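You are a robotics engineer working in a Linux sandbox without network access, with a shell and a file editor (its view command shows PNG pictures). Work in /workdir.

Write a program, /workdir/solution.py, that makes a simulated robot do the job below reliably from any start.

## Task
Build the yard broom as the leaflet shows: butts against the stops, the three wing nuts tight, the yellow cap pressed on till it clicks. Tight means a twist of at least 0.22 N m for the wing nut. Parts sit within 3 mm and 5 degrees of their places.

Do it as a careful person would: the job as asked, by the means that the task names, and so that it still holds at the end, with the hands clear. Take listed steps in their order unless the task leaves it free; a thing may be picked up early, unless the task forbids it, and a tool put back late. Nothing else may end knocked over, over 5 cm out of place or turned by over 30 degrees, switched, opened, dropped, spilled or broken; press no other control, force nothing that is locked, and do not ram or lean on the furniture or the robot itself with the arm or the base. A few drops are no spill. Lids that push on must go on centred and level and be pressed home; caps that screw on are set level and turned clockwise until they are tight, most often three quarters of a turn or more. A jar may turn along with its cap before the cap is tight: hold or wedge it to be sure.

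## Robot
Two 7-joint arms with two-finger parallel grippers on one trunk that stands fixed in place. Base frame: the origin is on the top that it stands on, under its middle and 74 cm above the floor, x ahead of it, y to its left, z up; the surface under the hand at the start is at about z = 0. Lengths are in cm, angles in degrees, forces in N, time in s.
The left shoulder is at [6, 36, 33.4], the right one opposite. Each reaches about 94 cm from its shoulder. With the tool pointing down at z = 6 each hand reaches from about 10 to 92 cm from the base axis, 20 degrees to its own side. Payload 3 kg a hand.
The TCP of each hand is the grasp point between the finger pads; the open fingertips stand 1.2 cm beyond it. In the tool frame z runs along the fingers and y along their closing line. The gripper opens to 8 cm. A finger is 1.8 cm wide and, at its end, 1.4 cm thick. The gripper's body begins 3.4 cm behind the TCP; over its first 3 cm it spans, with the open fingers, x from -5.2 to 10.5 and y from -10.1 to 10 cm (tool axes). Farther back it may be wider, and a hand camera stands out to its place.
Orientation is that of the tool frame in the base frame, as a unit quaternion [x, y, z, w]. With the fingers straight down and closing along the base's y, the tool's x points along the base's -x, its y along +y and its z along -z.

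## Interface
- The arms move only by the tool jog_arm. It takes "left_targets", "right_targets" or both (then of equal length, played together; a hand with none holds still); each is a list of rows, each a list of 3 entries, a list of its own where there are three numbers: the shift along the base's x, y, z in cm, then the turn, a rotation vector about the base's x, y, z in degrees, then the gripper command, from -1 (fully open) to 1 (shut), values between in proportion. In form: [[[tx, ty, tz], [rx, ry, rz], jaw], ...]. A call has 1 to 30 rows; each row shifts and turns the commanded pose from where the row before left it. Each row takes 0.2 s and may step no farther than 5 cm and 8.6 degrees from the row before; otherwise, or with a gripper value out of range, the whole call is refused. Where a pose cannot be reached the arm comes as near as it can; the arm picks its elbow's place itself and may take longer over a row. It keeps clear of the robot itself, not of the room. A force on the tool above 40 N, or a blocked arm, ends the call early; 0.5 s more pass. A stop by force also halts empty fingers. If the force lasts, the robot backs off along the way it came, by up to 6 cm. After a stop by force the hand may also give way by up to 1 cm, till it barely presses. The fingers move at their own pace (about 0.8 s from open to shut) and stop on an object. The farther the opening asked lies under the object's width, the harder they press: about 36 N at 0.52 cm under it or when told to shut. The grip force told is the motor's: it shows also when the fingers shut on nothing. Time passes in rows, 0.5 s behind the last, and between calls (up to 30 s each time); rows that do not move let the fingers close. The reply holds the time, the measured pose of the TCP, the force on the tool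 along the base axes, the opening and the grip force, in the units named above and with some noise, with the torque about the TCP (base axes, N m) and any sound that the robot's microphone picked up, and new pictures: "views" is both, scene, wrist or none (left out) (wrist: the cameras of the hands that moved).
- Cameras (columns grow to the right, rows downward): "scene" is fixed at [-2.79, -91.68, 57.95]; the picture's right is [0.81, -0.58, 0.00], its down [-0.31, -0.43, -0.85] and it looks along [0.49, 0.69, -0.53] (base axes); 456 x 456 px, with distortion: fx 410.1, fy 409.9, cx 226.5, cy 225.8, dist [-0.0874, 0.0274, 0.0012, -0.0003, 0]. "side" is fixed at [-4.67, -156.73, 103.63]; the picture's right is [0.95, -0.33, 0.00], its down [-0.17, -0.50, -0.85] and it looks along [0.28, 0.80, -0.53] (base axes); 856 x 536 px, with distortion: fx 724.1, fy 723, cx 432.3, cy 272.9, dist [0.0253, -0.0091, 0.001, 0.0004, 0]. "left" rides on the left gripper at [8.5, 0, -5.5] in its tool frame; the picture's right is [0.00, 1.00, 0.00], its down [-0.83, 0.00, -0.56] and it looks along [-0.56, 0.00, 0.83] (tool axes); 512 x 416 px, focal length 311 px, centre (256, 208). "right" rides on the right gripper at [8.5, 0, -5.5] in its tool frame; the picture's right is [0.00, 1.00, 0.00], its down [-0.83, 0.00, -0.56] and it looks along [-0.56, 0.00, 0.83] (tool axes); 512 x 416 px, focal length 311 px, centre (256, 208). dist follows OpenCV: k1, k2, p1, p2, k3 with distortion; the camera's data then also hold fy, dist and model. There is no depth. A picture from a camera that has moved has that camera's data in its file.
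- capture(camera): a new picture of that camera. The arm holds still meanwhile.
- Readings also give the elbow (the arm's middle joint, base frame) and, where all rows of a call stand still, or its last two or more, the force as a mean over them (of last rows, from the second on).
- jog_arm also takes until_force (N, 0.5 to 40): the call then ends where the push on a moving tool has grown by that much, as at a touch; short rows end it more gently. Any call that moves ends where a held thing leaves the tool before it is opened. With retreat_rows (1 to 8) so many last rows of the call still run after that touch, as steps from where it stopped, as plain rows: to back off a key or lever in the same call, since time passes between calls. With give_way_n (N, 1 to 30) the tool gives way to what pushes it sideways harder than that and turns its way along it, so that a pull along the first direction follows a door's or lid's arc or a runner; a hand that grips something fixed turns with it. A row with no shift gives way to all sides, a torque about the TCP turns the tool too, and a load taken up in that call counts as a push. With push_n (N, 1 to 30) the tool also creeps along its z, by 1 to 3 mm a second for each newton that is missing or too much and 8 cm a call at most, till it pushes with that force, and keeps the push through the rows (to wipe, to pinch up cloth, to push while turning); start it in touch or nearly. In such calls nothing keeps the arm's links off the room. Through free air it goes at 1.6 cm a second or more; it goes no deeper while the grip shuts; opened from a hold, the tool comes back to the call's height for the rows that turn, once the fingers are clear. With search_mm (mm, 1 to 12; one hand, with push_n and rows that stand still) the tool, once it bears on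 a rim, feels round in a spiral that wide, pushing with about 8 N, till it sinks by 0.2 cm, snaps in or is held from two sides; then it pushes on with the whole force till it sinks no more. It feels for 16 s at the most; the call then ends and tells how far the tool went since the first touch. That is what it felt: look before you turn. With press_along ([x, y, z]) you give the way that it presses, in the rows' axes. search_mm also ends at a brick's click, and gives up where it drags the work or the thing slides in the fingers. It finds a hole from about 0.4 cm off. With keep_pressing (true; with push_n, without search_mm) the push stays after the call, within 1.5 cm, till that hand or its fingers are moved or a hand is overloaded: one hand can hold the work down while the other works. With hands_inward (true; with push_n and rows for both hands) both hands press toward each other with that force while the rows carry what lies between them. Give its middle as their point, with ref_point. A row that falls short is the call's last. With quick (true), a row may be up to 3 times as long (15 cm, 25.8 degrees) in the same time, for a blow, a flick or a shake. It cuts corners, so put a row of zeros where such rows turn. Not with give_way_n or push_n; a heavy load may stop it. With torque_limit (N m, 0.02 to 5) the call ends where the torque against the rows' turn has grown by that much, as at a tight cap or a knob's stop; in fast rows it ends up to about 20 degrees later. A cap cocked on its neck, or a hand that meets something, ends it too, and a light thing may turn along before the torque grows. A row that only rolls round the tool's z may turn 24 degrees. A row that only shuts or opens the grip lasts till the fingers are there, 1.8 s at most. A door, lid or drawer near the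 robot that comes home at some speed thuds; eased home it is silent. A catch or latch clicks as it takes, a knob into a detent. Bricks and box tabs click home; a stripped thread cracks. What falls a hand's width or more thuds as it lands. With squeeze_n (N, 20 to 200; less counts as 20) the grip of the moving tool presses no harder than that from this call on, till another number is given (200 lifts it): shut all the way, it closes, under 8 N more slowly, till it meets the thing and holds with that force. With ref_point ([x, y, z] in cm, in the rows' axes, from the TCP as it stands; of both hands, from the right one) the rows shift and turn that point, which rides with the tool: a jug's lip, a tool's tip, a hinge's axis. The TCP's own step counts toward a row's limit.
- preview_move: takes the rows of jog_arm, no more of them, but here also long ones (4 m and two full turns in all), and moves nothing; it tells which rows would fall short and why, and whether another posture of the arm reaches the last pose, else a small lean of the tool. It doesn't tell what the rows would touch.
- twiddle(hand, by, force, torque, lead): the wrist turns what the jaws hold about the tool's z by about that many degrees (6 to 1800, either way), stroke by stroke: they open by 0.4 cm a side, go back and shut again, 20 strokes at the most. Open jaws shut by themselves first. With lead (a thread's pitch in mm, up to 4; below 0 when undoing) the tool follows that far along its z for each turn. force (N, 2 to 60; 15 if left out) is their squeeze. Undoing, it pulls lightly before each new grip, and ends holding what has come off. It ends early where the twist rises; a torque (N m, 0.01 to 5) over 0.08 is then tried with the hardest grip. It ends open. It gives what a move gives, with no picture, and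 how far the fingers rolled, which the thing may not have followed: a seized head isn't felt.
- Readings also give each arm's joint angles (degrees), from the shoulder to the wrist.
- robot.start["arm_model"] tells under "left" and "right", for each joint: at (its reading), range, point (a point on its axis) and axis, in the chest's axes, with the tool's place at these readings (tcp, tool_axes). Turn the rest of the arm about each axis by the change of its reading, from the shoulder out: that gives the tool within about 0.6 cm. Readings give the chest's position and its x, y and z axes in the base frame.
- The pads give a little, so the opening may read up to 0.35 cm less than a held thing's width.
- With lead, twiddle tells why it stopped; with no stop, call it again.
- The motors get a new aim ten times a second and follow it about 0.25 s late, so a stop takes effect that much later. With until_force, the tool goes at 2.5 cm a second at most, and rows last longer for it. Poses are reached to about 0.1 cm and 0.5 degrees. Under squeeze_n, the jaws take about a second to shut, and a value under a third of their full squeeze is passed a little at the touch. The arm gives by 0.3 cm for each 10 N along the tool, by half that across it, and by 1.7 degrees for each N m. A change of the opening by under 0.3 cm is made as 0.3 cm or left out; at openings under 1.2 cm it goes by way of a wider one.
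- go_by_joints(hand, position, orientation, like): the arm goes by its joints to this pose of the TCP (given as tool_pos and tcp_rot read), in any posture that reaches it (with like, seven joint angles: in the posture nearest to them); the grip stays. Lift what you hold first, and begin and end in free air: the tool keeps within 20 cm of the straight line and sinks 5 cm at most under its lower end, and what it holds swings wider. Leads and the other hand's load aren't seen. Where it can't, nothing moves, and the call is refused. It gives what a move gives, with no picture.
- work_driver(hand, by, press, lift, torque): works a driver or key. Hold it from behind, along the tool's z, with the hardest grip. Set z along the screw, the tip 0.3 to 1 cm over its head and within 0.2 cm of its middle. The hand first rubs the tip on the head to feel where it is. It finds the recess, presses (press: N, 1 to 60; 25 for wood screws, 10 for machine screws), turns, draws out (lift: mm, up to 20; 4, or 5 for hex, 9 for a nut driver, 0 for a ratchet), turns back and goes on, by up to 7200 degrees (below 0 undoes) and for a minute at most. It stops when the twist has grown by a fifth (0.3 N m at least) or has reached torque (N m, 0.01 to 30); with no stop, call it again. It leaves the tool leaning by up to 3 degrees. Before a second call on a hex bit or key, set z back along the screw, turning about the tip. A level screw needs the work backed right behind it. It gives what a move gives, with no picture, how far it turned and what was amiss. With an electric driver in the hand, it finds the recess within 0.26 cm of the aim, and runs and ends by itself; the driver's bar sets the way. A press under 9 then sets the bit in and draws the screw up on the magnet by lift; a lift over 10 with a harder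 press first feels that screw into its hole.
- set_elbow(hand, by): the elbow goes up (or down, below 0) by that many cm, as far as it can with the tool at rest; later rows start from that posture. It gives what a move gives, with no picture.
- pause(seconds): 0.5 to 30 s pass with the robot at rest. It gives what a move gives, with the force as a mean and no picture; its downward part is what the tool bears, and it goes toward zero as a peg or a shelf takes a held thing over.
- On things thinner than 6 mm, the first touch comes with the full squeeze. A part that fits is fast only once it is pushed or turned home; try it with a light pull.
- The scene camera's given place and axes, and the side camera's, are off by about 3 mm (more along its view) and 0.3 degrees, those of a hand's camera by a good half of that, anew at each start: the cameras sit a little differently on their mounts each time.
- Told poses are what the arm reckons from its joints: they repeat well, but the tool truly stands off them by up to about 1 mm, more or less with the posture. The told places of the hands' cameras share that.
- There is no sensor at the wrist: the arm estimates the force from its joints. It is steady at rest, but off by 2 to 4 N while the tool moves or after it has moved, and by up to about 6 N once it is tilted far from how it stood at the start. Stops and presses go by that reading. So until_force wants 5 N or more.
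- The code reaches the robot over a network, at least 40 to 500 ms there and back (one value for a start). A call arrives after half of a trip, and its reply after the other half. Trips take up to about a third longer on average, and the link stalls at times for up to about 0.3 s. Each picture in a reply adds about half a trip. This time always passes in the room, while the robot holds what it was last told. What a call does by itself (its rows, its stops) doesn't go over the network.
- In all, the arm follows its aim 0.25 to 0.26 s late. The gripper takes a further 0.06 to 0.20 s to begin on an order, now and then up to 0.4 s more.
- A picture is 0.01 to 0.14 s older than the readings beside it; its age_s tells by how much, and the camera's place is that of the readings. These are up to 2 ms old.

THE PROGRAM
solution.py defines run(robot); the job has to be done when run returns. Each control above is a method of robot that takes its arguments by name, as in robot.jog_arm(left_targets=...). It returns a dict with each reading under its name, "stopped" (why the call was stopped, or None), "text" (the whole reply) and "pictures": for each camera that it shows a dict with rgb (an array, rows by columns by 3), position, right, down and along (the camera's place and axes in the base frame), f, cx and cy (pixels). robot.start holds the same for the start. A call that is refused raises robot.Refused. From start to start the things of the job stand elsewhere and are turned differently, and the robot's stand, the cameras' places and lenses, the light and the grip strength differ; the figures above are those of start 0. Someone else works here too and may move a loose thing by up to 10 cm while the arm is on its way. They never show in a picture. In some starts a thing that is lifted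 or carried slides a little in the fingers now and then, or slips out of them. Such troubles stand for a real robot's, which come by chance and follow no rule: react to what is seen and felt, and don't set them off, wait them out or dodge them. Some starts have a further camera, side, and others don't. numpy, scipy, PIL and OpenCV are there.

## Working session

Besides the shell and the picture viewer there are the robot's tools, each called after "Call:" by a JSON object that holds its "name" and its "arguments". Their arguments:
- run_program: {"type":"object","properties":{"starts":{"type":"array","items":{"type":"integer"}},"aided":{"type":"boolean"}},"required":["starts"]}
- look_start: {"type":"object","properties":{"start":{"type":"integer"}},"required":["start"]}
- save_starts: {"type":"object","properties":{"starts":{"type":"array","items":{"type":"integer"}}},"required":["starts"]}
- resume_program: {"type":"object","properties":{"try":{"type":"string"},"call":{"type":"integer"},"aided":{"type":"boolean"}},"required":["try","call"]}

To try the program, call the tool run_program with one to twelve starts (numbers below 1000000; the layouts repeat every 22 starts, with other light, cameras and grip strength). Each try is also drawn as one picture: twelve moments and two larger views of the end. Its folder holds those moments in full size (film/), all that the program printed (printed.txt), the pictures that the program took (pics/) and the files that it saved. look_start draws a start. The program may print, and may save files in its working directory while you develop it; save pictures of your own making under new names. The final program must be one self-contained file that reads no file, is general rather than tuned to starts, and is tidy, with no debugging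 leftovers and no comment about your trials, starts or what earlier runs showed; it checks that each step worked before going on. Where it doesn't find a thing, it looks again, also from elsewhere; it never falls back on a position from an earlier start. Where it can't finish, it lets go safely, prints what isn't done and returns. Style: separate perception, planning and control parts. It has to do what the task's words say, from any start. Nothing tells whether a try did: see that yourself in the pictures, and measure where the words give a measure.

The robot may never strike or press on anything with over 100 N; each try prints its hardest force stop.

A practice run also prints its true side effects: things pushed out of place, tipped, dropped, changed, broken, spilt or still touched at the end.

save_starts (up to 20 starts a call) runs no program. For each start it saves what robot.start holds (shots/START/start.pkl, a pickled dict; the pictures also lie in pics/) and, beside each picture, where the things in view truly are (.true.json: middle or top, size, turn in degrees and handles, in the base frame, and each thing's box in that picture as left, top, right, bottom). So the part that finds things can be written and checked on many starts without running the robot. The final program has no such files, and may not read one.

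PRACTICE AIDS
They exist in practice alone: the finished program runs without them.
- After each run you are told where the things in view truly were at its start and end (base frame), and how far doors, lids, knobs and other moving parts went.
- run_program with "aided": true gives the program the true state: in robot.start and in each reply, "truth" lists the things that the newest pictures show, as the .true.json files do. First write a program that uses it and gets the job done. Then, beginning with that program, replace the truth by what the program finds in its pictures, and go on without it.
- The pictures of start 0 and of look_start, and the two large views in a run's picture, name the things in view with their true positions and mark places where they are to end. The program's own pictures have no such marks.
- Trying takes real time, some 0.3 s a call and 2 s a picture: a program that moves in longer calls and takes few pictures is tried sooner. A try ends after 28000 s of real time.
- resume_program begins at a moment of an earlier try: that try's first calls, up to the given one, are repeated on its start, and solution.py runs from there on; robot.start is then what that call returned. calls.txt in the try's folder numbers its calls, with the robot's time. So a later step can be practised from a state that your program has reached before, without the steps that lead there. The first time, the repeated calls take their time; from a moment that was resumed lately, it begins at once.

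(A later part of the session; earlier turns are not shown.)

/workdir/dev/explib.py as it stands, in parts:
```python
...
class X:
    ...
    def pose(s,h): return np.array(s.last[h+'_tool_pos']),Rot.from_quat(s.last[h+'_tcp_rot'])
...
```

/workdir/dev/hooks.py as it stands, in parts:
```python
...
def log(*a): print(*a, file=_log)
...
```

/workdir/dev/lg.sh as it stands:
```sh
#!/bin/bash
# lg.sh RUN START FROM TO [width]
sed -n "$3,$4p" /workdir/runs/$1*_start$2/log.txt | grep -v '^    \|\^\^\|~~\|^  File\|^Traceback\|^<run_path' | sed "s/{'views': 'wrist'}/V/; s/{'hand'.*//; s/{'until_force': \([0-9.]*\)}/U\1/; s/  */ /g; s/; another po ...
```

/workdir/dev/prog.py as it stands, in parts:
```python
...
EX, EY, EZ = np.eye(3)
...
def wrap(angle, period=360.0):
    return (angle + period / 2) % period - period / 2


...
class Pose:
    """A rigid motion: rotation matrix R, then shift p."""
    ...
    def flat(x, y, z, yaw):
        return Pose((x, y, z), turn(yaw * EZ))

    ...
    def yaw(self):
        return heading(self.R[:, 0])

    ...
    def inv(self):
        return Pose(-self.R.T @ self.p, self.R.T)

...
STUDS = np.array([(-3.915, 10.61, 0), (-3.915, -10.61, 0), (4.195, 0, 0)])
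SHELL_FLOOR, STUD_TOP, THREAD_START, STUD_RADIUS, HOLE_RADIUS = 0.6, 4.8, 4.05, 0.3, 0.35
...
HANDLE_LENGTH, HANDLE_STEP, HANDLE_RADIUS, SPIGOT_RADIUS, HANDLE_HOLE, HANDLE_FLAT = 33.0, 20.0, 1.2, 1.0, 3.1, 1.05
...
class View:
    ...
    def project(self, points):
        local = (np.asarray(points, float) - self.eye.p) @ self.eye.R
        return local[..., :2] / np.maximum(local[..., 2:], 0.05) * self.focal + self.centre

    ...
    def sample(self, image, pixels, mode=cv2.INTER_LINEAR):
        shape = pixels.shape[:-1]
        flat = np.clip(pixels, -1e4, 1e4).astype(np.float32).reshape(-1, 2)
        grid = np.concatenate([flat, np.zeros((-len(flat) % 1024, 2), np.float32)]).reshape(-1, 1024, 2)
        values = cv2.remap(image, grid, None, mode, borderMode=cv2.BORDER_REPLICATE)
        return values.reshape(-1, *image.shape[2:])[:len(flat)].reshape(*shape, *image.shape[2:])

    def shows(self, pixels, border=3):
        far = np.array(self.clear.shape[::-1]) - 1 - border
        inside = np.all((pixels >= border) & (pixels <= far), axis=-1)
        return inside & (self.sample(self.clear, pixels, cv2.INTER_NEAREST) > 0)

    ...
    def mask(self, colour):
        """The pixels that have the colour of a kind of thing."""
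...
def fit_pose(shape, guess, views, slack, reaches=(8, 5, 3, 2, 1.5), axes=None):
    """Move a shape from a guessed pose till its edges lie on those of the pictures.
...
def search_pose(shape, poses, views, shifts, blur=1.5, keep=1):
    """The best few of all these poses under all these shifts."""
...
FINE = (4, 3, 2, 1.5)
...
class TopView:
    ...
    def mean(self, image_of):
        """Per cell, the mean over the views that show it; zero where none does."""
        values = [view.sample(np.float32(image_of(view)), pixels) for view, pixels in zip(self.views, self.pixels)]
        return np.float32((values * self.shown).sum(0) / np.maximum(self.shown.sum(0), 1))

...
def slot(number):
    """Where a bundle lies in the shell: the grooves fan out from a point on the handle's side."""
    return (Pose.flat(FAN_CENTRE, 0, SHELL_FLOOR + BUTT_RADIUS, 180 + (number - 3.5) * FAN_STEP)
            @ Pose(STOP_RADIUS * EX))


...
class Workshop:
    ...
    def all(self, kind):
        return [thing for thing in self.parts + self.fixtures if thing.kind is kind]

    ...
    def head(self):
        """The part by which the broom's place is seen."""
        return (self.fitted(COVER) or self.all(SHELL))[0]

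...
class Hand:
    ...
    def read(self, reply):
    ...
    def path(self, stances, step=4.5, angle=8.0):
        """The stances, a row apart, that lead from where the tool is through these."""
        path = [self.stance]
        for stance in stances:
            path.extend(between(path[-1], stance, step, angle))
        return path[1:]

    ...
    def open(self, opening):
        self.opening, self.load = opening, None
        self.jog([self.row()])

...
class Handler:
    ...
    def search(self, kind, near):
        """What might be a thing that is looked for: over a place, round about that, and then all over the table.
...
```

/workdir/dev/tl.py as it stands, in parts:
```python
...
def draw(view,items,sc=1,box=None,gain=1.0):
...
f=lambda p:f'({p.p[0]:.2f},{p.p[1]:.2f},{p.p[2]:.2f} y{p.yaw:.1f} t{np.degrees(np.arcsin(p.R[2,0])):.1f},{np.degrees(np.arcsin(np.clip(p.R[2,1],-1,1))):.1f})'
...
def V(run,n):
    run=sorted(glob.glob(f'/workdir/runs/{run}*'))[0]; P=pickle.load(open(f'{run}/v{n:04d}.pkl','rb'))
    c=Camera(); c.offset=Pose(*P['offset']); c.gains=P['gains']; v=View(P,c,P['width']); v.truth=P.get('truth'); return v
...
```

```bash
cd /workdir; cat > tmp/s1.py <<'E'
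import sys,re,ast; sys.path.insert(0,'/workdir/dev')
from tl import *
def tie_gap(p,v):
    xs=np.arange(7.5,14.5,0.02)
    px=v.project(p([[(x,y,1.05) for y in (-0.3,0,0.3)] for x in xs]))
    if not v.shows(px).all(): return np.nan
    g=v.sample(np.float32(v.mask('green')),px).mean(1)
    return (g@xs)/g.sum()-10.4 if g.sum()*.02>1 else np.nan
def lean(p,v):
    fit=fit_pose(bundle_shape,p,[v],(0.02,0.03,0.02,0,0.05,1),(4,3,2,1.5),p@Pose(3*EX))
    return wrap(fit.pose.yaw-p.yaw) if fit.share>0.3 else np.nan, fit.share
fmt=lambda t:' '.join('  .  ' if np.isnan(x) else f'{x:5.2f}' for x in t)
for s in sys.argv[1:]:
    run='050_start'+s; print('==',s)
    for l in open(f'/workdir/runs/{run}/log.txt'):
        m=re.match(r'PEEK (\S+) (\d+) \(([-\d.]+),([-\d.]+),[-\d.]+ y([-\d.]+).*?\) (.*)',l)
        if not m: continue
        v=V(run,int(m[2])); head=Pose.flat(float(m[3]),float(m[4]),0,float(m[5]))
        if v.eye.p[2]<30 and '26' not in sys.argv[0]: continue
        ps=[head@slot(k) for k in range(8)]
        t=[tie_gap(p,v) for p in ps]; le=np.array([lean(p,v) for p in ps])
        tr=ast.literal_eval(m[6]); b=np.array([c for n,c,y in tr if n=='bundle']); w=np.array([c for n,c,y in tr if n=='washer'])
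        txt=''
        if len(w)==3 and len(b)==8:
            k=np.argmin(np.linalg.norm(w-w.mean(0),axis=1)); a,c=np.delete(w,k,0); ey=(a-c)/np.linalg.norm(a-c); ex=np.array([ey[1],-ey[0]])
            if ex@(w[k]-a)<0: ex,ey=-ex,-ey
            o=w.mean(0)+ex*(3.915*2-4.195)/3; q=(b-o)@np.array([ex,ey]).T; q=q[np.argsort(-q[:,1])]-(52.9,0); ang=-np.radians((np.arange(8)-3.5)*2.37)
            txt=f'T al {(np.linalg.norm(q,axis=1)-70.78).mean():.2f} ac {(q[:,1]-70.78*np.sin(ang)).mean():.2f}'
        print(f'{m[1]:9s} {m[3]},{m[4]},{m[5]} |',fmt(t),'|',' '.join(f'{x:4.1f}' for x in le[:,0]),f'sh{le[:,1].mean():.2f}',txt)
E
python3 tmp/s1.py 136 113 112 102
```

```text
== 136
start     41.19,15.32,94.7 | -0.00  0.03 -0.01  0.00 -0.00  0.07  0.03  0.04 | -0.2 -0.2  0.0  0.2 -0.0 -0.1 -0.0 -0.1 sh0.63 T al 0.01 ac 0.02
pull1     41.11,16.27,94.6 |  0.52  0.41  0.37  0.25  0.19  0.27  0.33  0.36 | -0.1  0.0  0.3  0.4  0.2 -0.1  0.2 -0.0 sh0.48 T al 0.31 ac -0.08
push1.3   41.15,15.02,94.7 | -0.15 -0.15 -0.17 -0.06 -0.17 -0.15 -0.15 -0.14 | -0.1 -0.1  0.3  0.4  0.3  0.1  0.5  0.3 sh0.50 T al -0.06 ac 0.08
cw2       41.21,15.09,93.3 |  0.06  0.00 -0.01  0.02 -0.08 -0.09 -0.07 -0.13 |  nan  0.6  0.8  1.0  0.8  0.5  0.6  0.7 sh0.41 T al 0.01 ac -0.17
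ccw2      41.05,15.13,95.2 | -0.13 -0.10 -0.09  0.04 -0.01  0.05  0.13  0.17 | -0.7 -0.5 -0.2 -0.4 -0.2 -0.4 -0.2 -0.2 sh0.53 T al 0.01 ac 0.15
pull.7    40.99,15.83,95.1 |  0.27  0.24  0.26  0.29  0.21  0.32  0.35  0.44 | -0.4 -0.1  0.0  0.2  0.0 -0.2 -0.1 -0.2 sh0.48 T al 0.30 ac -0.00
wiggle    41.04,14.87,95.4 | -0.15 -0.16 -0.18 -0.17 -0.18 -0.12 -0.15 -0.05 | -0.3 -0.0 -0.4 -0.0 -0.1 -0.2 -0.1 -0.3 sh0.49 T al -0.06 ac 0.19
cw2pull   41.11,15.22,93.7 |  0.27  0.19  0.15  0.10  0.06  0.02 -0.01  0.02 |  nan  nan  0.7  0.8  0.7  0.5  0.4  0.4 sh0.42 T al 0.17 ac -0.22
ccw2push  40.95,14.51,95.9 | -0.17 -0.14 -0.15 -0.15 -0.16 -0.14 -0.13 -0.06 | -0.3 -0.1 -0.3 -0.3 -0.2 -0.3 -0.3 -0.4 sh0.49 T al -0.03 ac 0.16
== 113
start     37.03,15.38,89.7 |  0.05  0.04  0.06  0.03  0.02  0.03  0.07  0.05 | -0.1 -0.1 -0.2  0.2  0.2 -0.2 -1.0 -0.1 sh0.50 T al 0.00 ac 0.16
pull1     37.12,16.40,89.6 |  0.53  0.41  0.41  0.19  0.13  0.24  0.33  0.38 |  0.4 -0.4 -0.0  0.2  0.1  0.0 -1.0 -0.2 sh0.50 T al 0.28 ac 0.09
push1.3   37.09,15.14,89.7 | -0.16 -0.14 -0.14 -0.18 -0.18 -0.16 -0.15 -0.17 | -0.1  0.0 -0.2  0.1  0.1 -0.2 -1.0  0.0 sh0.54 T al -0.08 ac 0.06
cw2       37.16,15.24,88.4 |  0.06  0.04 -0.01 -0.08 -0.08 -0.11 -0.16 -0.15 |  1.2  0.5  0.2  1.2  0.6  0.4  0.3  0.5 sh0.52 T al 0.00 ac -0.18
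ccw2      37.09,15.28,89.8 | -0.07 -0.08 -0.08 -0.07 -0.04 -0.01  0.03  0.06 | -0.1 -0.2 -0.3 -0.0 -0.1 -0.6 -1.3 -0.4 sh0.55 T al -0.05 ac 0.00
pull.7    37.12,16.00,89.5 |  0.39  0.41  0.40  0.17  0.19  0.22  0.32  0.38 |  0.4  0.2  0.1  0.3  0.3 -0.1 -0.9 -0.2 sh0.50 T al 0.23 ac -0.08
wiggle    37.18,15.05,89.5 | -0.15 -0.13 -0.15 -0.20 -0.16 -0.18 -0.17 -0.17 |  0.0 -0.1 -0.2 -0.2 -0.1 -0.2 -0.6 -0.3 sh0.52 T al -0.08 ac -0.10
cw2pull   37.29,15.41,87.9 |  0.20  0.19  0.15  0.06 -0.01 -0.03 -0.06 -0.10 |  1.3  0.7  0.4  0.5  0.5  0.3  0.2  0.2 sh0.48 T al 0.10 ac -0.25
ccw2push  37.15,14.68,89.7 | -0.17 -0.14 -0.17 -0.15 -0.17 -0.14 -0.16 -0.14 | -0.4 -0.4 -0.4 -0.6 -0.4 -0.5 -0.5 -0.7 sh0.55 T al -0.02 ac 0.14
== 112
start     33.92,9.50,77.6 | -0.03 -0.06 -0.04 -0.05 -0.00 -0.00  0.02  0.03 | -0.3 -0.2  0.1 -0.2  0.6  0.4  0.1  0.4 sh0.60 T al 0.00 ac -0.08
pull1     34.00,10.55,77.4 |  0.37  0.33  0.29  0.26  0.17  0.29  0.33  0.34 |  0.2  0.6  0.5  0.2  0.1 -0.1  0.3  0.6 sh0.47 T al 0.23 ac -0.09
push1.3   33.67,9.26,77.4 | -0.12 -0.14 -0.17 -0.14 -0.13 -0.12 -0.13 -0.12 | -0.1  0.4 -0.0  0.3  0.2  0.0  0.6  1.0 sh0.49 T al -0.07 ac -0.04
cw2       33.70,9.19,76.2 |  0.03  0.03 -0.05 -0.00 -0.05 -0.05 -0.08 -0.12 |  nan  nan  0.7  nan  nan  1.0  0.9  0.8 sh0.32 T al 0.01 ac -0.26
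ccw2      33.66,9.24,77.8 | -0.14 -0.12 -0.09 -0.05  0.00  0.03  0.08  0.09 | -0.3  0.2  0.0  0.1  0.2  0.1  0.1 -0.1 sh0.51 T al -0.02 ac -0.07
pull.7    33.79,9.87,77.7 |  0.30  0.25  0.24  0.18  0.23  0.22  0.25  0.34 | -0.1  0.3  0.3 -0.2  0.3  0.3  0.1 -0.1 sh0.47 T al 0.18 ac 0.01
wiggle    33.53,8.85,77.8 | -0.13 -0.14 -0.15 -0.17 -0.14 -0.13 -0.11 -0.13 |  0.2  0.2  0.2  0.4  0.4  0.4  0.3  0.2 sh0.48 T al -0.09 ac 0.00
cw2pull   33.72,9.09,76.3 |  0.30  0.24  0.21  0.09  0.04  0.02 -0.02 -0.06 |  nan  nan  0.7  0.9  0.8  0.7  0.6  0.5 sh0.39 T al 0.12 ac -0.29
ccw2push  33.31,8.36,78.5 | -0.13 -0.15 -0.14 -0.14 -0.12 -0.10 -0.11 -0.11 | -0.1 -0.3 -0.3 -0.3 -0.2 -0.2 -0.3 -0.3 sh0.44 T al -0.06 ac 0.09
== 102
start     41.09,15.16,90.8 | -0.02 -0.05 -0.01 -0.04 -0.04  0.00  0.03  0.03 | -0.5  0.4  0.5  0.5  0.5  0.1  nan  0.3 sh0.39 T al -0.04 ac -0.18
pull1     41.08,16.24,90.7 |  0.33  0.29  0.19  0.23  0.18  0.23  0.22  0.28 |  0.0 -0.3 -0.4  0.6  0.5  0.2  0.4  0.2 sh0.39 T al 0.22 ac -0.19
push1.3   41.07,14.89,90.6 | -0.13 -0.14 -0.16 -0.13 -0.20 -0.19 -0.17 -0.15 | -0.2  nan -0.4  0.6 -0.5  nan  nan  0.8 sh0.35 T al -0.12 ac -0.11
cw2       41.16,14.93,89.4 |  0.03  0.01 -0.04 -0.10 -0.10 -0.12 -0.10 -0.14 |  0.9  0.7  0.3  0.6  0.5  nan  0.3  1.4 sh0.36 T al -0.03 ac -0.30
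ccw2      41.04,15.01,91.2 | -0.11 -0.11 -0.07 -0.04  0.03  0.05  0.12  0.17 | -0.8  0.0  0.1  0.1  0.1 -0.2 -0.1 -0.4 sh0.41 T al 0.03 ac 0.02
pull.7    41.08,15.66,90.8 |  0.19  0.20  0.18  0.18  0.11  0.18  0.27  0.28 | -0.2  nan  0.5  0.6  0.5  0.1  0.2 -0.1 sh0.38 T al 0.19 ac -0.17
wiggle    41.07,14.73,90.8 | -0.14 -0.16 -0.16 -0.20 -0.16 -0.17 -0.16 -0.14 | -0.4  0.4  0.4  0.5  nan  0.2  0.3  0.2 sh0.38 T al -0.11 ac 0.01
cw2pull   41.22,15.07,89.1 |  0.23  0.13  0.06  0.05 -0.01 -0.01 -0.08 -0.11 |  1.2  0.7  0.5  0.5  0.4  nan  1.3  1.2 sh0.40 T al 0.06 ac -0.22
ccw2push  41.04,14.37,91.4 | -0.17 -0.16 -0.17 -0.16 -0.15 -0.16 -0.19 -0.12 | -0.5 -0.1 -0.1 -0.2 -0.2  nan -0.4 -0.5 sh0.35 T al -0.07 ac 0.18
```

```bash
cd /workdir; cat > tmp/s2.py <<'E'
import sys,re,glob,numpy as np
for d in sorted(glob.glob('/workdir/runs/049_start*')):
    L=open(d+'/log.txt').read().split('\n'); out=[]; last=None; hp=None; ask=[]
    for l in L:
        m=re.match(r'  #\d+ [\d.]+ [LR]\d+ \[ *([-\d.]+) +([-\d.]+)',l)
        if m: last=np.array([float(m[1]),float(m[2])])
        m=re.match(r'refit cover .* -> \(([-\d.]+),([-\d.]+),([-\d.]+) y([-\d.]+)',l)
        if m: hp=np.array([float(m[1]),float(m[2]),float(m[4])])
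        if l.startswith('ASKEW'): out.append(f'A{float(l.split()[1]):.2f}@{hp[2]}')
        if l.startswith('tight after'):
            a=np.radians(hp[2]); y=(last-hp[:2])@(-np.sin(a),np.cos(a)); w=l.split()
            out.append(f"{'F' if abs(y)<4 else '+' if y>0 else '-'}[{w[2]},{float(w[3]):.0f}]@{hp[2]}")
    print(d[-3:],' '.join(out))
E
python3 tmp/s2.py
```

```text
102 A0.34@88.5 A0.27@88.5 A-0.85@88.4 A-0.84@88.5 A0.21@88.4 A-0.30@88.5 F[2,54]@88.1 -[2,135]@88.0 +[8,148]@87.9 F[0,33]@87.1 -[0,33]@87.2 +[0,31]@87.3 A-0.14@89.7
106 A-0.77@88.4 A-0.69@88.6 A0.23@88.5 A-0.74@88.6 A-0.03@88.6 F[2,66]@88.6 +[3,55]@87.4 -[1,113]@87.4 F[0,32]@87.6 +[0,33]@87.4 -[0,83]@87.2 F[0,33]@87.3 +[0,30]@87.1 -[0,36]@86.9 A0.02@89.1
108 A0.93@92.6 A-1.04@92.5 A0.41@92.6 A-1.14@92.5 A0.70@92.5 A-1.17@92.5 F[2,58]@92.4 +[3,53]@91.1 -[9,61]@91.3 F[0,34]@91.1 +[0,33]@91.0 -[0,39]@90.9 A-1.01@93.5 A-0.32@93.9
111 A0.01@88.7 F[2,58]@89.4 +[3,19]@88.6 -[10,-11]@88.3 F[0,33]@88.2 +[0,36]@88.2 -[0,33]@88.1 A0.51@90.0 A0.46@90.1 A0.43@90.0 A0.41@90.1 A0.39@90.0 A0.34@89.7
112 A-0.71@76.5 A0.37@76.6 A-0.60@76.5 F[2,61]@76.3 +[3,43]@75.5 -[2,45]@75.1 F[0,31]@74.9 +[0,32]@74.9 -[0,31]@74.8 A-0.28@77.7
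113 A0.99@88.8 A-0.31@88.8 F[2,70]@88.9 -[3,62]@88.6 +[2,34]@88.2 F[0,33]@88.1 -[0,32]@88.2 +[0,32]@88.1 A0.05@89.6
115 A0.89@73.2 A-0.56@73.3 F[2,60]@73.4 -[3,45]@73.0 +[2,31]@73.5 F[0,32]@73.3 -[0,29]@73.2 +[0,31]@73.3 A-0.39@73.1 A-0.40@73.4 A-0.30@73.7
117 A-0.73@-68.6 A-0.34@-68.6 F[2,63]@-68.6 -[3,30]@-68.7 +[2,34]@-69.5 F[0,31]@-70.0 -[0,33]@-69.9 +[0,32]@-70.0 A0.03@-66.2
120 A-1.27@-35.7 A-0.61@-35.6 F[2,71]@-35.9 +[0,103]@-37.2 -[11,-59]@-37.2 F[0,31]@-37.5 +[1,38]@-37.6 -[0,6]@-37.7 F[0,33]@-37.7 +[0,31]@-37.7 -[0,31]@-37.8 A-0.56@-34.5 A-0.55@-34.1 A-0.49@-33.4 A-0.39@-32.8 A-0.32@-31.8
122 A-1.63@52.1 A-0.29@52.2 F[2,77]@52.1 +[3,-13]@50.8 -[6,59]@50.8 F[0,33]@50.5 +[0,33]@50.4 -[0,32]@50.4
123 A-2.84@88.2 A0.10@88.3 A-0.27@88.3 F[2,61]@88.2 +[3,50]@86.8 -[1,118]@87.2 F[0,27]@87.0 +[0,33]@87.0 -[1,-77]@87.0 F[0,33]@86.9 +[0,27]@86.9 -[0,31]@86.9 A-0.31@89.6
136 A0.75@91.6 A-0.97@91.6 A-0.34@91.7 F[2,79]@91.7 -[2,126]@90.4 +[2,84]@90.5 F[0,8]@90.6 -[0,18]@90.6 +[0,32]@90.6 A-0.20@94.1
```

```bash
cd /workdir; cat > tmp/s3.py <<'E'
import sys,re,glob,numpy as np
for d in sorted(glob.glob('/workdir/runs/049_start*')):
    L=open(d+'/log.txt').read().split('\n'); on=False; out=''
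    for i,l in enumerate(L):
        if l.startswith('nut starts'): on=True; out+=f'\n   {i+1} z{float(l.split()[-1]):.2f}: '
        elif l.startswith(('NEXT','ASKEW','TROUBLE','==')): on=False
        elif on and ('torque_limit' in l or 'push_n' in l):
            m=re.search(r'Mz([-\d.]+) w([\d.]+)',l); stop='!' if 'torque' in l.split('}',1)[1] or 'twist' in l.split('}',1)[1] else ''
            out+=f'{m[1]}{stop} '
    print(d[-3:],out)
E
python3 tmp/s3.py
```

```text
102 
   857 z4.04: 0.09 -0.06 0.03 0.14! 
   911 z4.08: -0.05 -0.22 -0.16 -0.01 -0.08 -0.09 -0.25 -0.09 -0.03 -0.03 
   1036 z4.06: 0.12 0.1 0.02 -0.06 0.02 0.11 0.02 0.02 0.09 -0.07 
106 
   896 z4.05: 0.09 0.08 0.05 0.08 0.16 0.07 0.17 0.1 0.11 0.07 
   968 z4.08: 0.03 0.02 -0.05 -0.09 0.05 0.0 0.01 0.04 -0.06 -0.04 
   1086 z4.09: 0.29 0.13 0.08 0.11 0.03 0.14 0.12 0.0 0.12 -0.02 
108 
   955 z4.12: -0.02 -0.02 -0.06 -0.01 0.06 -0.11 -0.08 0.05 -0.08 -0.13 
   1036 z4.07: 0.08 0.2 0.14! 
   1103 z4.05: 0.05 -0.02 -0.14 0.0 -0.05 -0.13 0.18 -0.1 0.06 -0.01 
111 
   1123 z4.13: 0.35 0.1 0.05 0.21 0.42 0.11 0.27 0.19 0.27 0.13 
   1192 z4.08: 0.07 -0.11 -0.17! 
   1335 z4.20: 0.55 0.26 0.13 0.32 0.32 0.23 0.17 0.23 -0.02 0.44 
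112 
   893 z4.07: 0.09 0.03 -0.14 -0.14 -0.08 -0.07 0.08 0.18 0.03 0.01 
   1025 z4.19: 0.05 0.22 0.1 0.06 0.06 0.02 -0.07 0.09 0.06 0.09 
   1156 z4.10: 0.3 0.27 0.16 0.16 0.06 0.26 0.23 0.24 0.22 0.26 
113 
   767 z4.05: 0.05 0.08 0.04 0.11 0.0 0.03 0.08 0.08 0.01 0.04 
   899 z4.09: 0.13 0.12 0.11 0.01 -0.02 0.18 0.09 0.01 0.09 0.07 
   984 z4.12: -0.14 0.09 -0.05 0.06 0.12 0.17 -0.18 -0.04 0.02 -0.01 
115 
   932 z4.05: 0.0 0.03 -0.04 -0.01 -0.06 0.01 -0.11 0.04 0.07 -0.03 
   1045 z4.07: 0.01 -0.18 -0.02 -0.05 0.12 0.1 -0.06 -0.01 0.06 0.13 
   1205 z4.07: 0.05 0.0 0.0 -0.04 0.06 0.07 -0.07 -0.01 0.02 -0.03 
117 
   993 z4.05: -0.11 -0.03 -0.09 -0.12 -0.01 -0.15 -0.11 -0.2 -0.33 -0.13 
   1112 z4.12: -0.17 -0.15 -0.1 -0.06 -0.08 -0.06 -0.01 -0.03 0.0 -0.09 
   1345 z4.11: -0.12 -0.01 -0.06 -0.06 -0.13 -0.15 -0.13 -0.07 -0.16 -0.11 
120 
   1103 z4.06: 0.04 0.19 0.09 -0.13 -0.13 -0.01 -0.04 0.06 0.08 0.13 
   1389 z4.07: 0.2 -0.03 0.07! 
   1468 z4.10: 0.07 -0.01 -0.12 0.06 0.01 0.01 0.15 0.04 -0.08 -0.08 
122 
   1666 z4.15: 0.07 -0.03 0.09 -0.05 -0.11 0.09 -0.1 0.01 0.02 0.04 
   1774 z4.07: -0.06 -0.16 -0.18 -0.07 -0.09 0.03! 
   1863 z4.07: 0.06 -0.08 0.03 -0.13 0.03 -0.11 0.17 -0.06 -0.03 -0.28 
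123 
   948 z4.08: 0.12 0.08 0.01 0.03 0.0 -0.1 -0.08 0.01 -0.01 0.04 
   1061 z4.02: 0.17 0.05 0.07 0.18 0.07 0.04 0.11 0.01 0.14 0.04 
   1162 z4.12: 0.15 0.01 -0.01 0.01 -0.04 -0.09 -0.01 0.0 0.13 0.06 
136 
   746 z4.07: 0.01 -0.11 -0.08 -0.04 -0.24 0.02 0.04 -0.19 -0.2 0.0 
   849 z4.11: 0.03 0.06 0.01 -0.09 0.05 0.08 -0.08 -0.11 -0.03 -0.07 
   955 z4.11: -0.05 -0.01 -0.23 -0.1 -0.04 -0.14 -0.26 -0.21 -0.01 -0.04 
```

```bash
cd /workdir; n=$(grep -n "^ASKEW" runs/049_start108/log.txt | head -1 | cut -d: -f1); bash dev/lg.sh 049 108 $((n-1)) $((n+75)) 130 | grep -v "^ #.*R[0-9]* \[.*" | cut -c1-130
```

```text
refit cover (40.31,25.23,2.80 y93.5 t0.0,0.0) -> (40.29,25.26,2.72 y92.6 t0.2,-0.0) 0.99 1.0
ASKEW 0.9295918944130221
 #766 1394.8 L10 [26.62 60.49 42. ] [50.3 0.1 -0.2] F[ 2.2 -1.9 -0.4] Mz0.13 w8.0 e9 
refit cover (40.29,25.26,2.80 y92.6 t0.0,0.0) -> (40.46,25.07,2.71 y92.2 t0.2,-0.0) 0.99 1.0
width 1.98 expected 2.0
 #776 1418.7 L20 [39.11 55.14 9.19] [-87.1 -0.1 0.1] F[ 0.2 -2.7 1. ] Mz0.18 w3.63 e-4 
 #777 1421.3 go_by_joints L0 [39.16 55.13 9.2 ] [-87.1 -0.2 0.2] F[-0.4 -2.4 -0.3] Mz0.12 w3.63 e-0 
 #778 1422.3 L1 [39.16 55.13 9.19] [-87.1 -0.2 0.2] F[-0.4 -2.3 -0.4] Mz0.12 w3.63 e-0 V 
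refit handle (40.46,26.16,1.65 y93.1 t0.0,0.0) -> (40.07,26.24,1.62 y92.5 t-0.1,-0.0) 0.75 1.0
 #779 1423.6 L2 [38.84 55.24 5.11] [-87.6 0.2 -0.3] F[-0.5 -2.1 0.6] Mz0.09 w3.63 e-0 
 #780 1426.1 L9 [38.89 55.2 2.16] [-87.6 0.2 -0.3] F[ 0.3 -2.5 0.6] Mz0.2 w3.63 e-0 U8.0 
 #781 1427.3 L1 [38.88 55.23 2.16] [-87.6 0.5 -0. ] F[ 0.6 -1.7 0.5] Mz0.14 w1.89 e0 
width 1.89 expected 2.0
 #782 1428.8 L4 [39.37 55.27 2.14] [-88.1 0.5 -0. ] F[-0.5 -3.3 1. ] Mz-0.17 w1.89 e0 U15 
 #783 1430.0 L2 [39.36 55.3 2.14] [-87.7 0.5 -0. ] F[ 0. -2.3 0.6] Mz-0.09 w1.89 e0 
 #784 1430.9 L1 [39.36 55.3 2.14] [-87.7 0.5 -0. ] F[ 0.1 -1.7 0.5] Mz-0.03 w1.89 e0 
 #785 1432.0 L1 [39.38 55.27 2.14] [-87.2 0.5 -0. ] F[ 0.5 -2.4 0.9] Mz0.12 w3.1 e0 
 #786 1433.6 L4 [39.39 55.27 9.08] [-87.2 0.5 -0. ] F[ 0. -1.8 0.4] Mz0.06 w3.1 e0 
 #794 1450.3 L9 [44.37 29.59 26.02] [-47.4 -20. -0.2] F[ 0.5 -0.6 -0.3] Mz0.1 w8.0 e-4 
 #795 1451.9 go_by_joints L0 [44.42 29.56 26.07] [-47.6 -19.9 -0.3] F[ 0.5 -0.6 0.1] Mz0.11 w8.0 e-1 
 #796 1452.8 L1 [44.42 29.57 26.07] [-47.6 -19.9 -0.3] F[ 0.3 -0.7 0.2] Mz0.1 w8.0 e-1 V 
refit cover (40.46,25.07,2.80 y92.2 t0.0,0.0) -> (40.35,25.19,2.74 y92.5 t0.0,-0.2) 0.99 1.0
ASKEW -1.035527461054869
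 #798 1457.0 L15 [26.66 60.52 41.86] [50.2 -0. 0. ] F[-0.2 -3. 0.8] Mz-0.01 w8.0 e7 
refit cover (40.35,25.19,2.80 y92.5 t0.0,0.0) -> (40.42,25.08,2.71 y92.2 t0.2,-0.0) 0.99 1.0
width 1.98 expected 2.0
 #807 1478.4 L20 [39.84 55.11 9.29] [-88.7 -0.1 -0.1] F[ 1.2 -2.5 -0.2] Mz0.08 w3.56 e-3 
 #808 1480.7 go_by_joints L0 [39.86 55.11 9.28] [-88.8 -0.3 -0.2] F[ 1.1 -2.5 -0.4] Mz0.12 w3.56 e0 
 #809 1481.6 L1 [39.86 55.1 9.27] [-88.8 -0.2 -0.2] F[ 1.2 -2.4 -0.3] Mz0.12 w3.56 e0 V 
refit handle (40.32,26.17,1.65 y91.2 t0.0,0.0) -> (40.18,26.26,1.60 y91.8 t-0.2,0.0) 0.73 0.88
 #810 1483.0 L2 [39.39 55.24 5.12] [-88.2 0.2 0.1] F[ 1. -2.9 1.1] Mz0.12 w3.56 e0 
 #811 1485.5 L9 [39.35 55.22 2.01] [-88.2 0.2 -0. ] F[ 1.2 -2.4 0.4] Mz0.16 w3.56 e0 U8.0 
 #812 1486.7 L1 [39.36 55.23 2.02] [-88.2 0.2 0.1] F[ 1.1 -2.8 0.8] Mz0.14 w1.89 e0 
width 1.89 expected 2.0
 #813 1488.0 L3 [39.13 55.22 2.02] [-87.9 0.2 0.1] F[ 1.9 -1.6 0.8] Mz0.38 w1.89 e0 U15 
 #814 1489.1 L2 [39.13 55.21 2.02] [-88.1 0.2 0.1] F[ 1.5 -2.1 1.6] Mz0.29 w1.89 e0 
 #815 1490.1 L1 [39.13 55.2 2.02] [-88.1 0.2 0.1] F[ 1.4 -2.3 1.4] Mz0.27 w1.89 e0 
 #816 1491.2 L1 [39.06 55.27 2.01] [-88.1 0.2 0.1] F[ 1.3 -2.4 0.6] Mz0.11 w3.1 e0 
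 #817 1492.8 L4 [39.07 55.25 9.07] [-88.1 0.2 0.1] F[ 0.2 -2. -1.7] Mz0.12 w3.1 e0 
 #825 1509.6 L9 [44.21 29.46 25.9 ] [-47.9 -20.2 0.2] F[-0.2 -1.2 -0.9] Mz-0.05 w7.97 e-4 
 #826 1511.2 go_by_joints L0 [44.21 29.44 25.93] [-48. -20.2 0.2] F[ 0.1 -1.7 -0.6] Mz-0.01 w7.97 e-1 
 #827 1512.1 L1 [44.21 29.44 25.95] [-48. -20.2 0.2] F[ 0.2 -1.7 -0.6] Mz-0.01 w7.97 e-1 V 
refit cover (40.42,25.08,2.80 y92.2 t0.0,0.0) -> (40.36,25.17,2.73 y92.6 t0.0,-0.3) 0.99 1.0
ASKEW 0.4079183984682118
 #829 1516.3 L15 [26.65 60.51 42. ] [50.2 -0.3 -0.1] F[ 0.5 -2.2 0. ] Mz0.15 w7.97 e6 
refit cover (40.36,25.17,2.80 y92.6 t0.0,0.0) -> (40.43,25.09,2.71 y92.3 t0.2,-0.1) 0.97 1.0
width 1.98 expected 2.0
 #838 1537.8 L20 [39.12 55.09 9.27] [-87.6 0.2 0.1] F[ 0.5 -2.2 0.3] Mz0.31 w3.6 e-2 
```

```bash
cd /workdir; cat > tmp/s4.py <<'E'
import sys,re; sys.path.insert(0,'/workdir/dev')
from tl import *
def swing2(head,view):
    pivot = head @ Pose(STUDS[2] + (SHELL_FLOOR + HANDLE_FLAT) * EZ)
    poses = [pivot @ Pose.flat(0, 0, 0, yaw) @ Pose(-HANDLE_HOLE * EX) for yaw in np.arange(-4, 4.1, 0.25)]
    guess, = search_pose(shaft_shape, poses, [view], np.zeros((1, 3)))
    fit = fit_pose(shaft_shape, guess, [view], (0, 0.15, 0.3, 0, 0, 2), FINE, Pose(pivot.p, guess.R))
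    q=head.inv()@fit.pose
    return q(HANDLE_HOLE*EX)[1], q.yaw, np.degrees(q(20*EX)[1]/16.9), fit.share
for s in sys.argv[1:]:
    run='049_start'+s; L=open(f'/workdir/runs/{run}/log.txt').read().split('\n'); print('==',s); pos=None; mv=''
    for i,l in enumerate(L):
        m=re.match(r'  #(\d+) .*views',l)
        if m: last=int(m[1])
        m=re.match(r'  #\d+ [\d.]+ [LR]\d+ \[ *([-\d.]+) +([-\d.]+)',l)
        if m:
            p=np.array([float(m[1]),float(m[2])])
            if "'until_force': 15" in l and pos is not None: mv=f'pushed {np.degrees((p-pos)@head.R[:2,1]/26):.2f}'
            pos=p
        m=re.match(r'refit cover .* -> \(([-\d.]+),([-\d.]+),([-\d.]+) y([-\d.]+)',l)
        if m: head=Pose.flat(float(m[1]),float(m[2]),0,float(m[4]))
        m=re.match(r'refit shell .* -> \(([-\d.]+),([-\d.]+),([-\d.]+) y([-\d.]+)',l)
        if m: head=Pose.flat(float(m[1]),float(m[2]),0,float(m[4]))
        if l.startswith('ASKEW'): print(f'  {mv:14s} old {float(l.split()[1]):5.2f} new pivot %.2f yaw %.2f at20 %.2f sh %.2f'%swing2(head,V(run,last)),head.yaw.round(1)); mv=''
E
python3 tmp/s4.py 108 102 106 136 111 120
```

```text
== 108Traceback (most recent call last):
  File "/workdir/tmp/s4.py", line 24, in <module>
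    if l.startswith('ASKEW'): print(f'  {mv:14s} old {float(l.split()[1]):5.2f} new pivot %.2f yaw %.2f at20 %.2f sh %.2f'%swing2(head,V(run,last)),head.yaw.round(1)); mv=''
                                                                                                                                                    ^^^^^^^^^^^^^^
AttributeError: 'float' object has no attribute 'round'
```

```bash
cd /workdir; sed -i 's/head.yaw.round(1)/round(head.yaw,1)/' tmp/s4.py; python3 tmp/s4.py 108 102 106 136 111 120
```

```text
== 108
  pushed 0.09    old  0.93 new pivot -0.01 yaw 0.93 at20 0.88 sh 0.68 92.6
  pushed -1.08   old -1.04 new pivot -0.07 yaw -0.84 at20 -1.07 sh 0.70 92.5
  pushed 0.51    old  0.41 new pivot -0.07 yaw 0.67 at20 0.44 sh 0.57 92.6
  pushed -0.66   old -1.14 new pivot -0.05 yaw -0.93 at20 -1.10 sh 0.65 92.5
  pushed 0.64    old  0.70 new pivot -0.02 yaw 0.80 at20 0.73 sh 0.58 92.5
  pushed -0.92   old -1.17 new pivot -0.06 yaw -0.97 at20 -1.18 sh 0.67 92.5
                 old -1.01 new pivot -0.02 yaw -0.96 at20 -1.02 sh 0.58 93.5
  pushed 0.62    old -0.32 new pivot -0.02 yaw -0.86 at20 -0.94 sh 0.50 93.9
== 102
  pushed 0.18    old  0.34 new pivot 0.01 yaw 0.32 at20 0.35 sh 0.80 88.5
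  pushed -0.49   old  0.27 new pivot 0.04 yaw 0.06 at20 0.19 sh 0.87 88.5
  pushed -0.79   old -0.85 new pivot 0.01 yaw -0.90 at20 -0.88 sh 0.90 88.4
  pushed 0.57    old -0.84 new pivot 0.02 yaw -0.89 at20 -0.83 sh 0.85 88.5
  pushed 1.01    old  0.21 new pivot 0.05 yaw 0.09 at20 0.27 sh 0.80 88.4
  pushed -0.26   old -0.30 new pivot 0.02 yaw -0.38 at20 -0.31 sh 0.72 88.5
                 old -0.14 new pivot 0.02 yaw -0.23 at20 -0.16 sh 0.82 89.7
== 106
  pushed -0.00   old -0.77 new pivot -0.04 yaw -0.63 at20 -0.76 sh 0.72 88.4
  pushed 0.44    old -0.69 new pivot -0.05 yaw -0.55 at20 -0.74 sh 0.85 88.6
  pushed 0.75    old  0.23 new pivot -0.08 yaw 0.63 at20 0.34 sh 0.68 88.5
  pushed -0.44   old -0.74 new pivot -0.14 yaw -0.19 at20 -0.68 sh 0.78 88.6
  pushed 0.47    old -0.03 new pivot -0.07 yaw 0.18 at20 -0.05 sh 0.87 88.6
                 old  0.02 new pivot -0.05 yaw 0.17 at20 0.01 sh 0.63 89.1
== 136
  pushed 0.05    old  0.75 new pivot 0.03 yaw 0.69 at20 0.78 sh 0.58 91.6
  pushed -0.77   old -0.97 new pivot 0.03 yaw -1.05 at20 -0.96 sh 0.72 91.6
  pushed 0.57    old -0.34 new pivot -0.02 yaw -0.24 at20 -0.30 sh 0.50 91.7
                 old -0.20 new pivot -0.02 yaw -0.12 at20 -0.17 sh 0.55 94.1
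== 111
  pushed -0.12   old  0.01 new pivot -0.03 yaw 0.15 at20 0.05 sh 1.00 88.7
                 old  0.51 new pivot 0.00 yaw 0.59 at20 0.60 sh 1.00 90.0
                 old  0.46 new pivot 0.02 yaw 0.44 at20 0.51 sh 0.97 90.1
  pushed -0.20   old  0.43 new pivot -0.01 yaw 0.42 at20 0.39 sh 1.00 90.0
                 old  0.41 new pivot 0.02 yaw 0.39 at20 0.45 sh 0.93 90.1
  pushed -0.20   old  0.39 new pivot -0.02 yaw 0.45 at20 0.37 sh 0.98 90.0
  pushed -0.59   old  0.34 new pivot -0.04 yaw 0.48 at20 0.33 sh 1.00 89.7
== 120
  pushed 0.03    old -1.27 new pivot -0.05 yaw -1.12 at20 -1.31 sh 0.78 -35.7
  pushed 0.71    old -0.61 new pivot -0.11 yaw -0.28 at20 -0.65 sh 1.00 -35.6
                 old -0.56 new pivot -0.09 yaw -0.22 at20 -0.53 sh 1.00 -34.5
  pushed 0.45    old -0.55 new pivot -0.04 yaw -0.39 at20 -0.54 sh 0.72 -34.1
  pushed 0.73    old -0.49 new pivot -0.03 yaw -0.45 at20 -0.54 sh 0.78 -33.4
  pushed 0.87    old -0.39 new pivot -0.04 yaw -0.19 at20 -0.34 sh 0.90 -32.8
  pushed 1.27    old -0.32 new pivot -0.04 yaw -0.21 at20 -0.35 sh 0.67 -31.8
```

```bash
cd /workdir; cat > tmp/s5.py <<'E'
import sys,re; sys.path.insert(0,'/workdir/dev')
from tl import *
from PIL import Image
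ims=[]
for run,n,h,a in (('049_start108',764,(40.29,25.26,92.6),0.93),('049_start108',796,(40.35,25.19,92.5),-1.04),('049_start108',827,(40.36,25.17,92.6),0.41)):
    if not glob.glob(f'/workdir/runs/{run}/v{n:04d}.pkl'): n=max(int(f[-8:-4]) for f in glob.glob(f'/workdir/runs/{run}/v*.pkl') if int(f[-8:-4])<=n+1)
    v=V(run,n); head=Pose.flat(h[0],h[1],0,h[2]); pose=head@Pose(STUDS[2]+1.65*EZ)@Pose.flat(0,0,0,a)@Pose(-3.1*EX)
    ims.append(draw(v,[(shaft_shape,pose),(cover_shape,head@Pose(2.75*EZ))],2,None,1.2))
Image.fromarray(np.vstack([im[:560] for im in ims[:2]])).save('/workdir/tmp/m.png')
E
python3 tmp/s5.py
```

```text
(no output)
```

View /workdir/tmp/m.png

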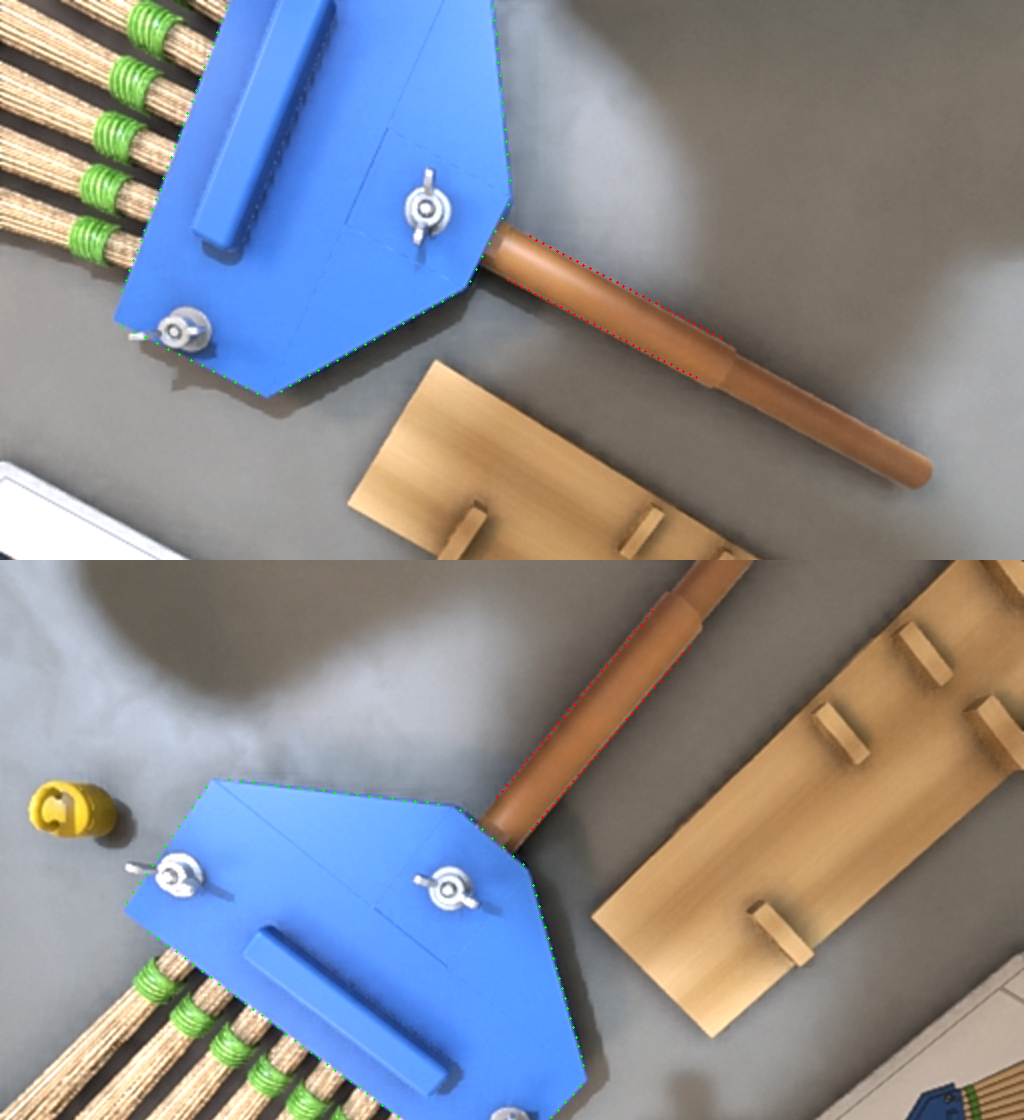

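```bash
cd /workdir; sed -n 74,106p src/p20*.py; python3 - <<'E'
import re
s=open('/workdir/tmp/s4.py').read()
s=s.replace("    return q(HANDLE_HOLE*EX)[1], q.yaw, np.degrees(q(20*EX)[1]/16.9), fit.share","""    out=[]
    for far,name in ((19.5,'warm'),(32,'warm')):
        pts=guess(np.array([(x,y,0) for x in np.arange(11,far,0.1) for y in np.arange(-1.8,1.81,0.05)])); px=view.project(pts)
        w=view.sample(np.float32(view.mask(name)),px)*view.shows(px,12)
        c=pivot.inv()(w@pts/w.sum()); out.append(np.degrees(c[1]/c[0]))
    f2=fit_pose(shaft_shape, guess, [view], (0, 0.02, 0.3, 0, 0, 2), (6,5,5), Pose(pivot.p, guess.R))
    return out[0], out[1], wrap(f2.pose.yaw-head.yaw), f2.share""").replace("new pivot %.2f yaw %.2f at20 %.2f","centroid %5.2f long %5.2f soft %5.2f")
open('/workdir/tmp/s4.py','w').write(s)
E
python3 tmp/s4.py 108 102 106 136 111 120 112 123
```

```text
    def cue(self, name):
        """The picture as one number a pixel (three for "any") that marks a kind of surface."""
        if name not in self._cues:
            red, green, blue = np.moveaxis(self.rgb, -1, 0)
            self._cues[name] = np.ascontiguousarray({
                "any": lambda: self.rgb * 0.58,
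                "light": lambda: self.rgb.mean(-1),
                "dark": lambda: -self.rgb.mean(-1),
                "blue": lambda: blue - red,
                "warm": lambda: 90 * np.log((red + 20) / (blue + 20)),
                "green": lambda: 1.5 * green - red - 0.5 * blue,
                "yellow": lambda: (red + green) / 2 - blue,
            }[name](), np.float32)
        return self._cues[name]

    def mask(self, colour):
        """The pixels that have the colour of a kind of thing."""
        if "mask " + colour not in self._cues:
            red, green, blue = np.moveaxis(np.log(cv2.GaussianBlur(self.rgb, (0, 0), 0.8) + 6), -1, 0)
            self._cues["mask " + colour] = (self.clear & {
                "blue": lambda: blue - red > 0.5,
                "green": lambda: (green - red > 0.15) & (green - blue > 0.3),
                "yellow": lambda: (green - blue > 0.72) & (red - green < 0.33) & (red - green > -0.1),
                "warm": lambda: (red - blue > 0.17) & (red - green > 0.02),
                "brown": lambda: (red - blue > 0.42) & (red - green > 0.23),
                "plain": lambda: red - blue < 0.17,
                "grey": lambda: (np.abs(red - blue + 0.14) < 0.28) & (green > np.median(green) - 0.6),
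                "pale": lambda: (np.abs(red - blue) < 0.17) & (green > np.median(green) + 0.2),
                "dusky": lambda: (np.abs(red - blue + 0.15) < 0.4) & (green < np.percentile(green, 70) - 0.45),
                "black": lambda: (np.abs(red - blue) < 0.5) & (green < np.percentile(green, 70) - 0.75),
            }[colour]()).astype(np.uint8)
        return self._cues["mask " + colour]

== 108
  pushed 0.09    old  0.93 centroid -0.36 long  0.02 soft  0.66 sh 0.85 92.6
  pushed -1.08   old -1.04 centroid -0.94 long -1.29 soft -0.72 sh 1.00 92.5
  pushed 0.51    old  0.41 centroid -0.15 long -0.50 soft  0.12 sh 0.87 92.6
  pushed -0.66   old -1.14 centroid -0.89 long -1.26 soft -0.76 sh 0.97 92.5
  pushed 0.64    old  0.70 centroid  0.10 long -0.25 soft  0.54 sh 0.67 92.5
  pushed -0.92   old -1.17 centroid -1.15 long -1.51 soft -0.86 sh 0.98 92.5
                 old -1.01 centroid -1.31 long -1.57 soft -0.64 sh 0.95 93.5
  pushed 0.62    old -0.32 centroid -1.63 long -1.71 soft -0.62 sh 0.97 93.9
== 102
  pushed 0.18    old  0.34 centroid  0.78 long  0.64 soft  0.46 sh 0.80 88.5
  pushed -0.49   old  0.27 centroid -0.09 long -0.20 soft  0.28 sh 0.80 88.5
  pushed -0.79   old -0.85 centroid -1.20 long -1.31 soft -0.96 sh 0.92 88.4
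  pushed 0.57    old -0.84 centroid -1.12 long -1.23 soft -0.88 sh 0.90 88.5
  pushed 1.01    old  0.21 centroid -0.01 long -0.14 soft  0.28 sh 0.77 88.4
  pushed -0.26   old -0.30 centroid -0.66 long -0.78 soft -0.15 sh 0.75 88.5
                 old -0.14 centroid -0.50 long -0.46 soft -0.29 sh 0.95 89.7
== 106
  pushed -0.00   old -0.77 centroid -1.25 long -0.94 soft -0.53 sh 0.90 88.4
  pushed 0.44    old -0.69 centroid -0.48 long -0.88 soft -0.40 sh 0.92 88.6
  pushed 0.75    old  0.23 centroid  0.48 long  0.10 soft  0.61 sh 0.93 88.5
  pushed -0.44   old -0.74 centroid -0.53 long -0.91 soft -0.51 sh 0.72 88.6
  pushed 0.47    old -0.03 centroid  0.26 long -0.13 soft  0.25 sh 0.90 88.6
                 old  0.02 centroid -0.23 long -0.57 soft  0.26 sh 0.92 89.1
== 136
  pushed 0.05    old  0.75 centroid -0.12 long  0.35 soft  0.42 sh 0.80 91.6
  pushed -0.77   old -0.97 centroid -2.14 long -2.13 soft -0.76 sh 0.93 91.6
  pushed 0.57    old -0.34 centroid -1.39 long -1.52 soft -0.05 sh 1.00 91.7
                 old -0.20 centroid -1.24 long -1.26 soft  0.07 sh 0.93 94.1
== 111
  pushed -0.12   old  0.01 centroid -0.01 long  0.21 soft  0.02 sh 0.93 88.7
                 old  0.51 centroid  0.66 long  0.68 soft  0.60 sh 1.00 90.0
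                 old  0.46 centroid  0.56 long  0.58 soft  0.53 sh 0.98 90.1
  pushed -0.20   old  0.43 centroid  0.48 long  0.51 soft  0.38 sh 1.00 90.0
                 old  0.41 centroid  0.55 long  0.56 soft  0.50 sh 1.00 90.1
  pushed -0.20   old  0.39 centroid  0.49 long  0.50 soft  0.35 sh 0.98 90.0
  pushed -0.59   old  0.34 centroid  0.51 long  0.49 soft  0.30 sh 1.00 89.7
== 120
  pushed 0.03    old -1.27 centroid -0.90 long -0.97 soft -1.26 sh 0.95 -35.7
  pushed 0.71    old -0.61 centroid -0.84 long -1.08 soft -0.72 sh 0.97 -35.6
                 old -0.56 centroid -0.65 long -0.62 soft -0.58 sh 0.90 -34.5
  pushed 0.45    old -0.55 centroid -0.13 long -0.31 soft -0.44 sh 0.98 -34.1
  pushed 0.73    old -0.49 centroid -0.15 long -0.31 soft -0.39 sh 1.00 -33.4
  pushed 0.87    old -0.39 centroid  0.07 long -0.07 soft -0.19 sh 1.00 -32.8
  pushed 1.27    old -0.32 centroid  0.00 long -0.12 soft -0.15 sh 0.97 -31.8
== 112
  pushed 0.12    old -0.71 centroid -1.38 long -1.08 soft -0.44 sh 0.87 76.5
  pushed 0.39    old  0.37 centroid -0.85 long -1.01 soft  0.27 sh 0.82 76.6
  pushed -0.50   old -0.60 centroid -1.47 long -1.57 soft -0.29 sh 0.92 76.5
                 old -0.28 centroid -1.09 long -1.27 soft -0.00 sh 0.80 77.7
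== 123
  pushed 0.08    old -2.84 centroid -2.11 long -2.43 soft -2.87 sh 0.78 88.2
  pushed 2.21    old  0.10 centroid -0.48 long -0.63 soft  0.15 sh 0.73 88.3
  pushed -0.22   old -0.27 centroid -0.96 long -1.09 soft -0.31 sh 0.73 88.3
                 old -0.31 centroid -0.59 long -0.56 soft -0.13 sh 0.77 89.6
```

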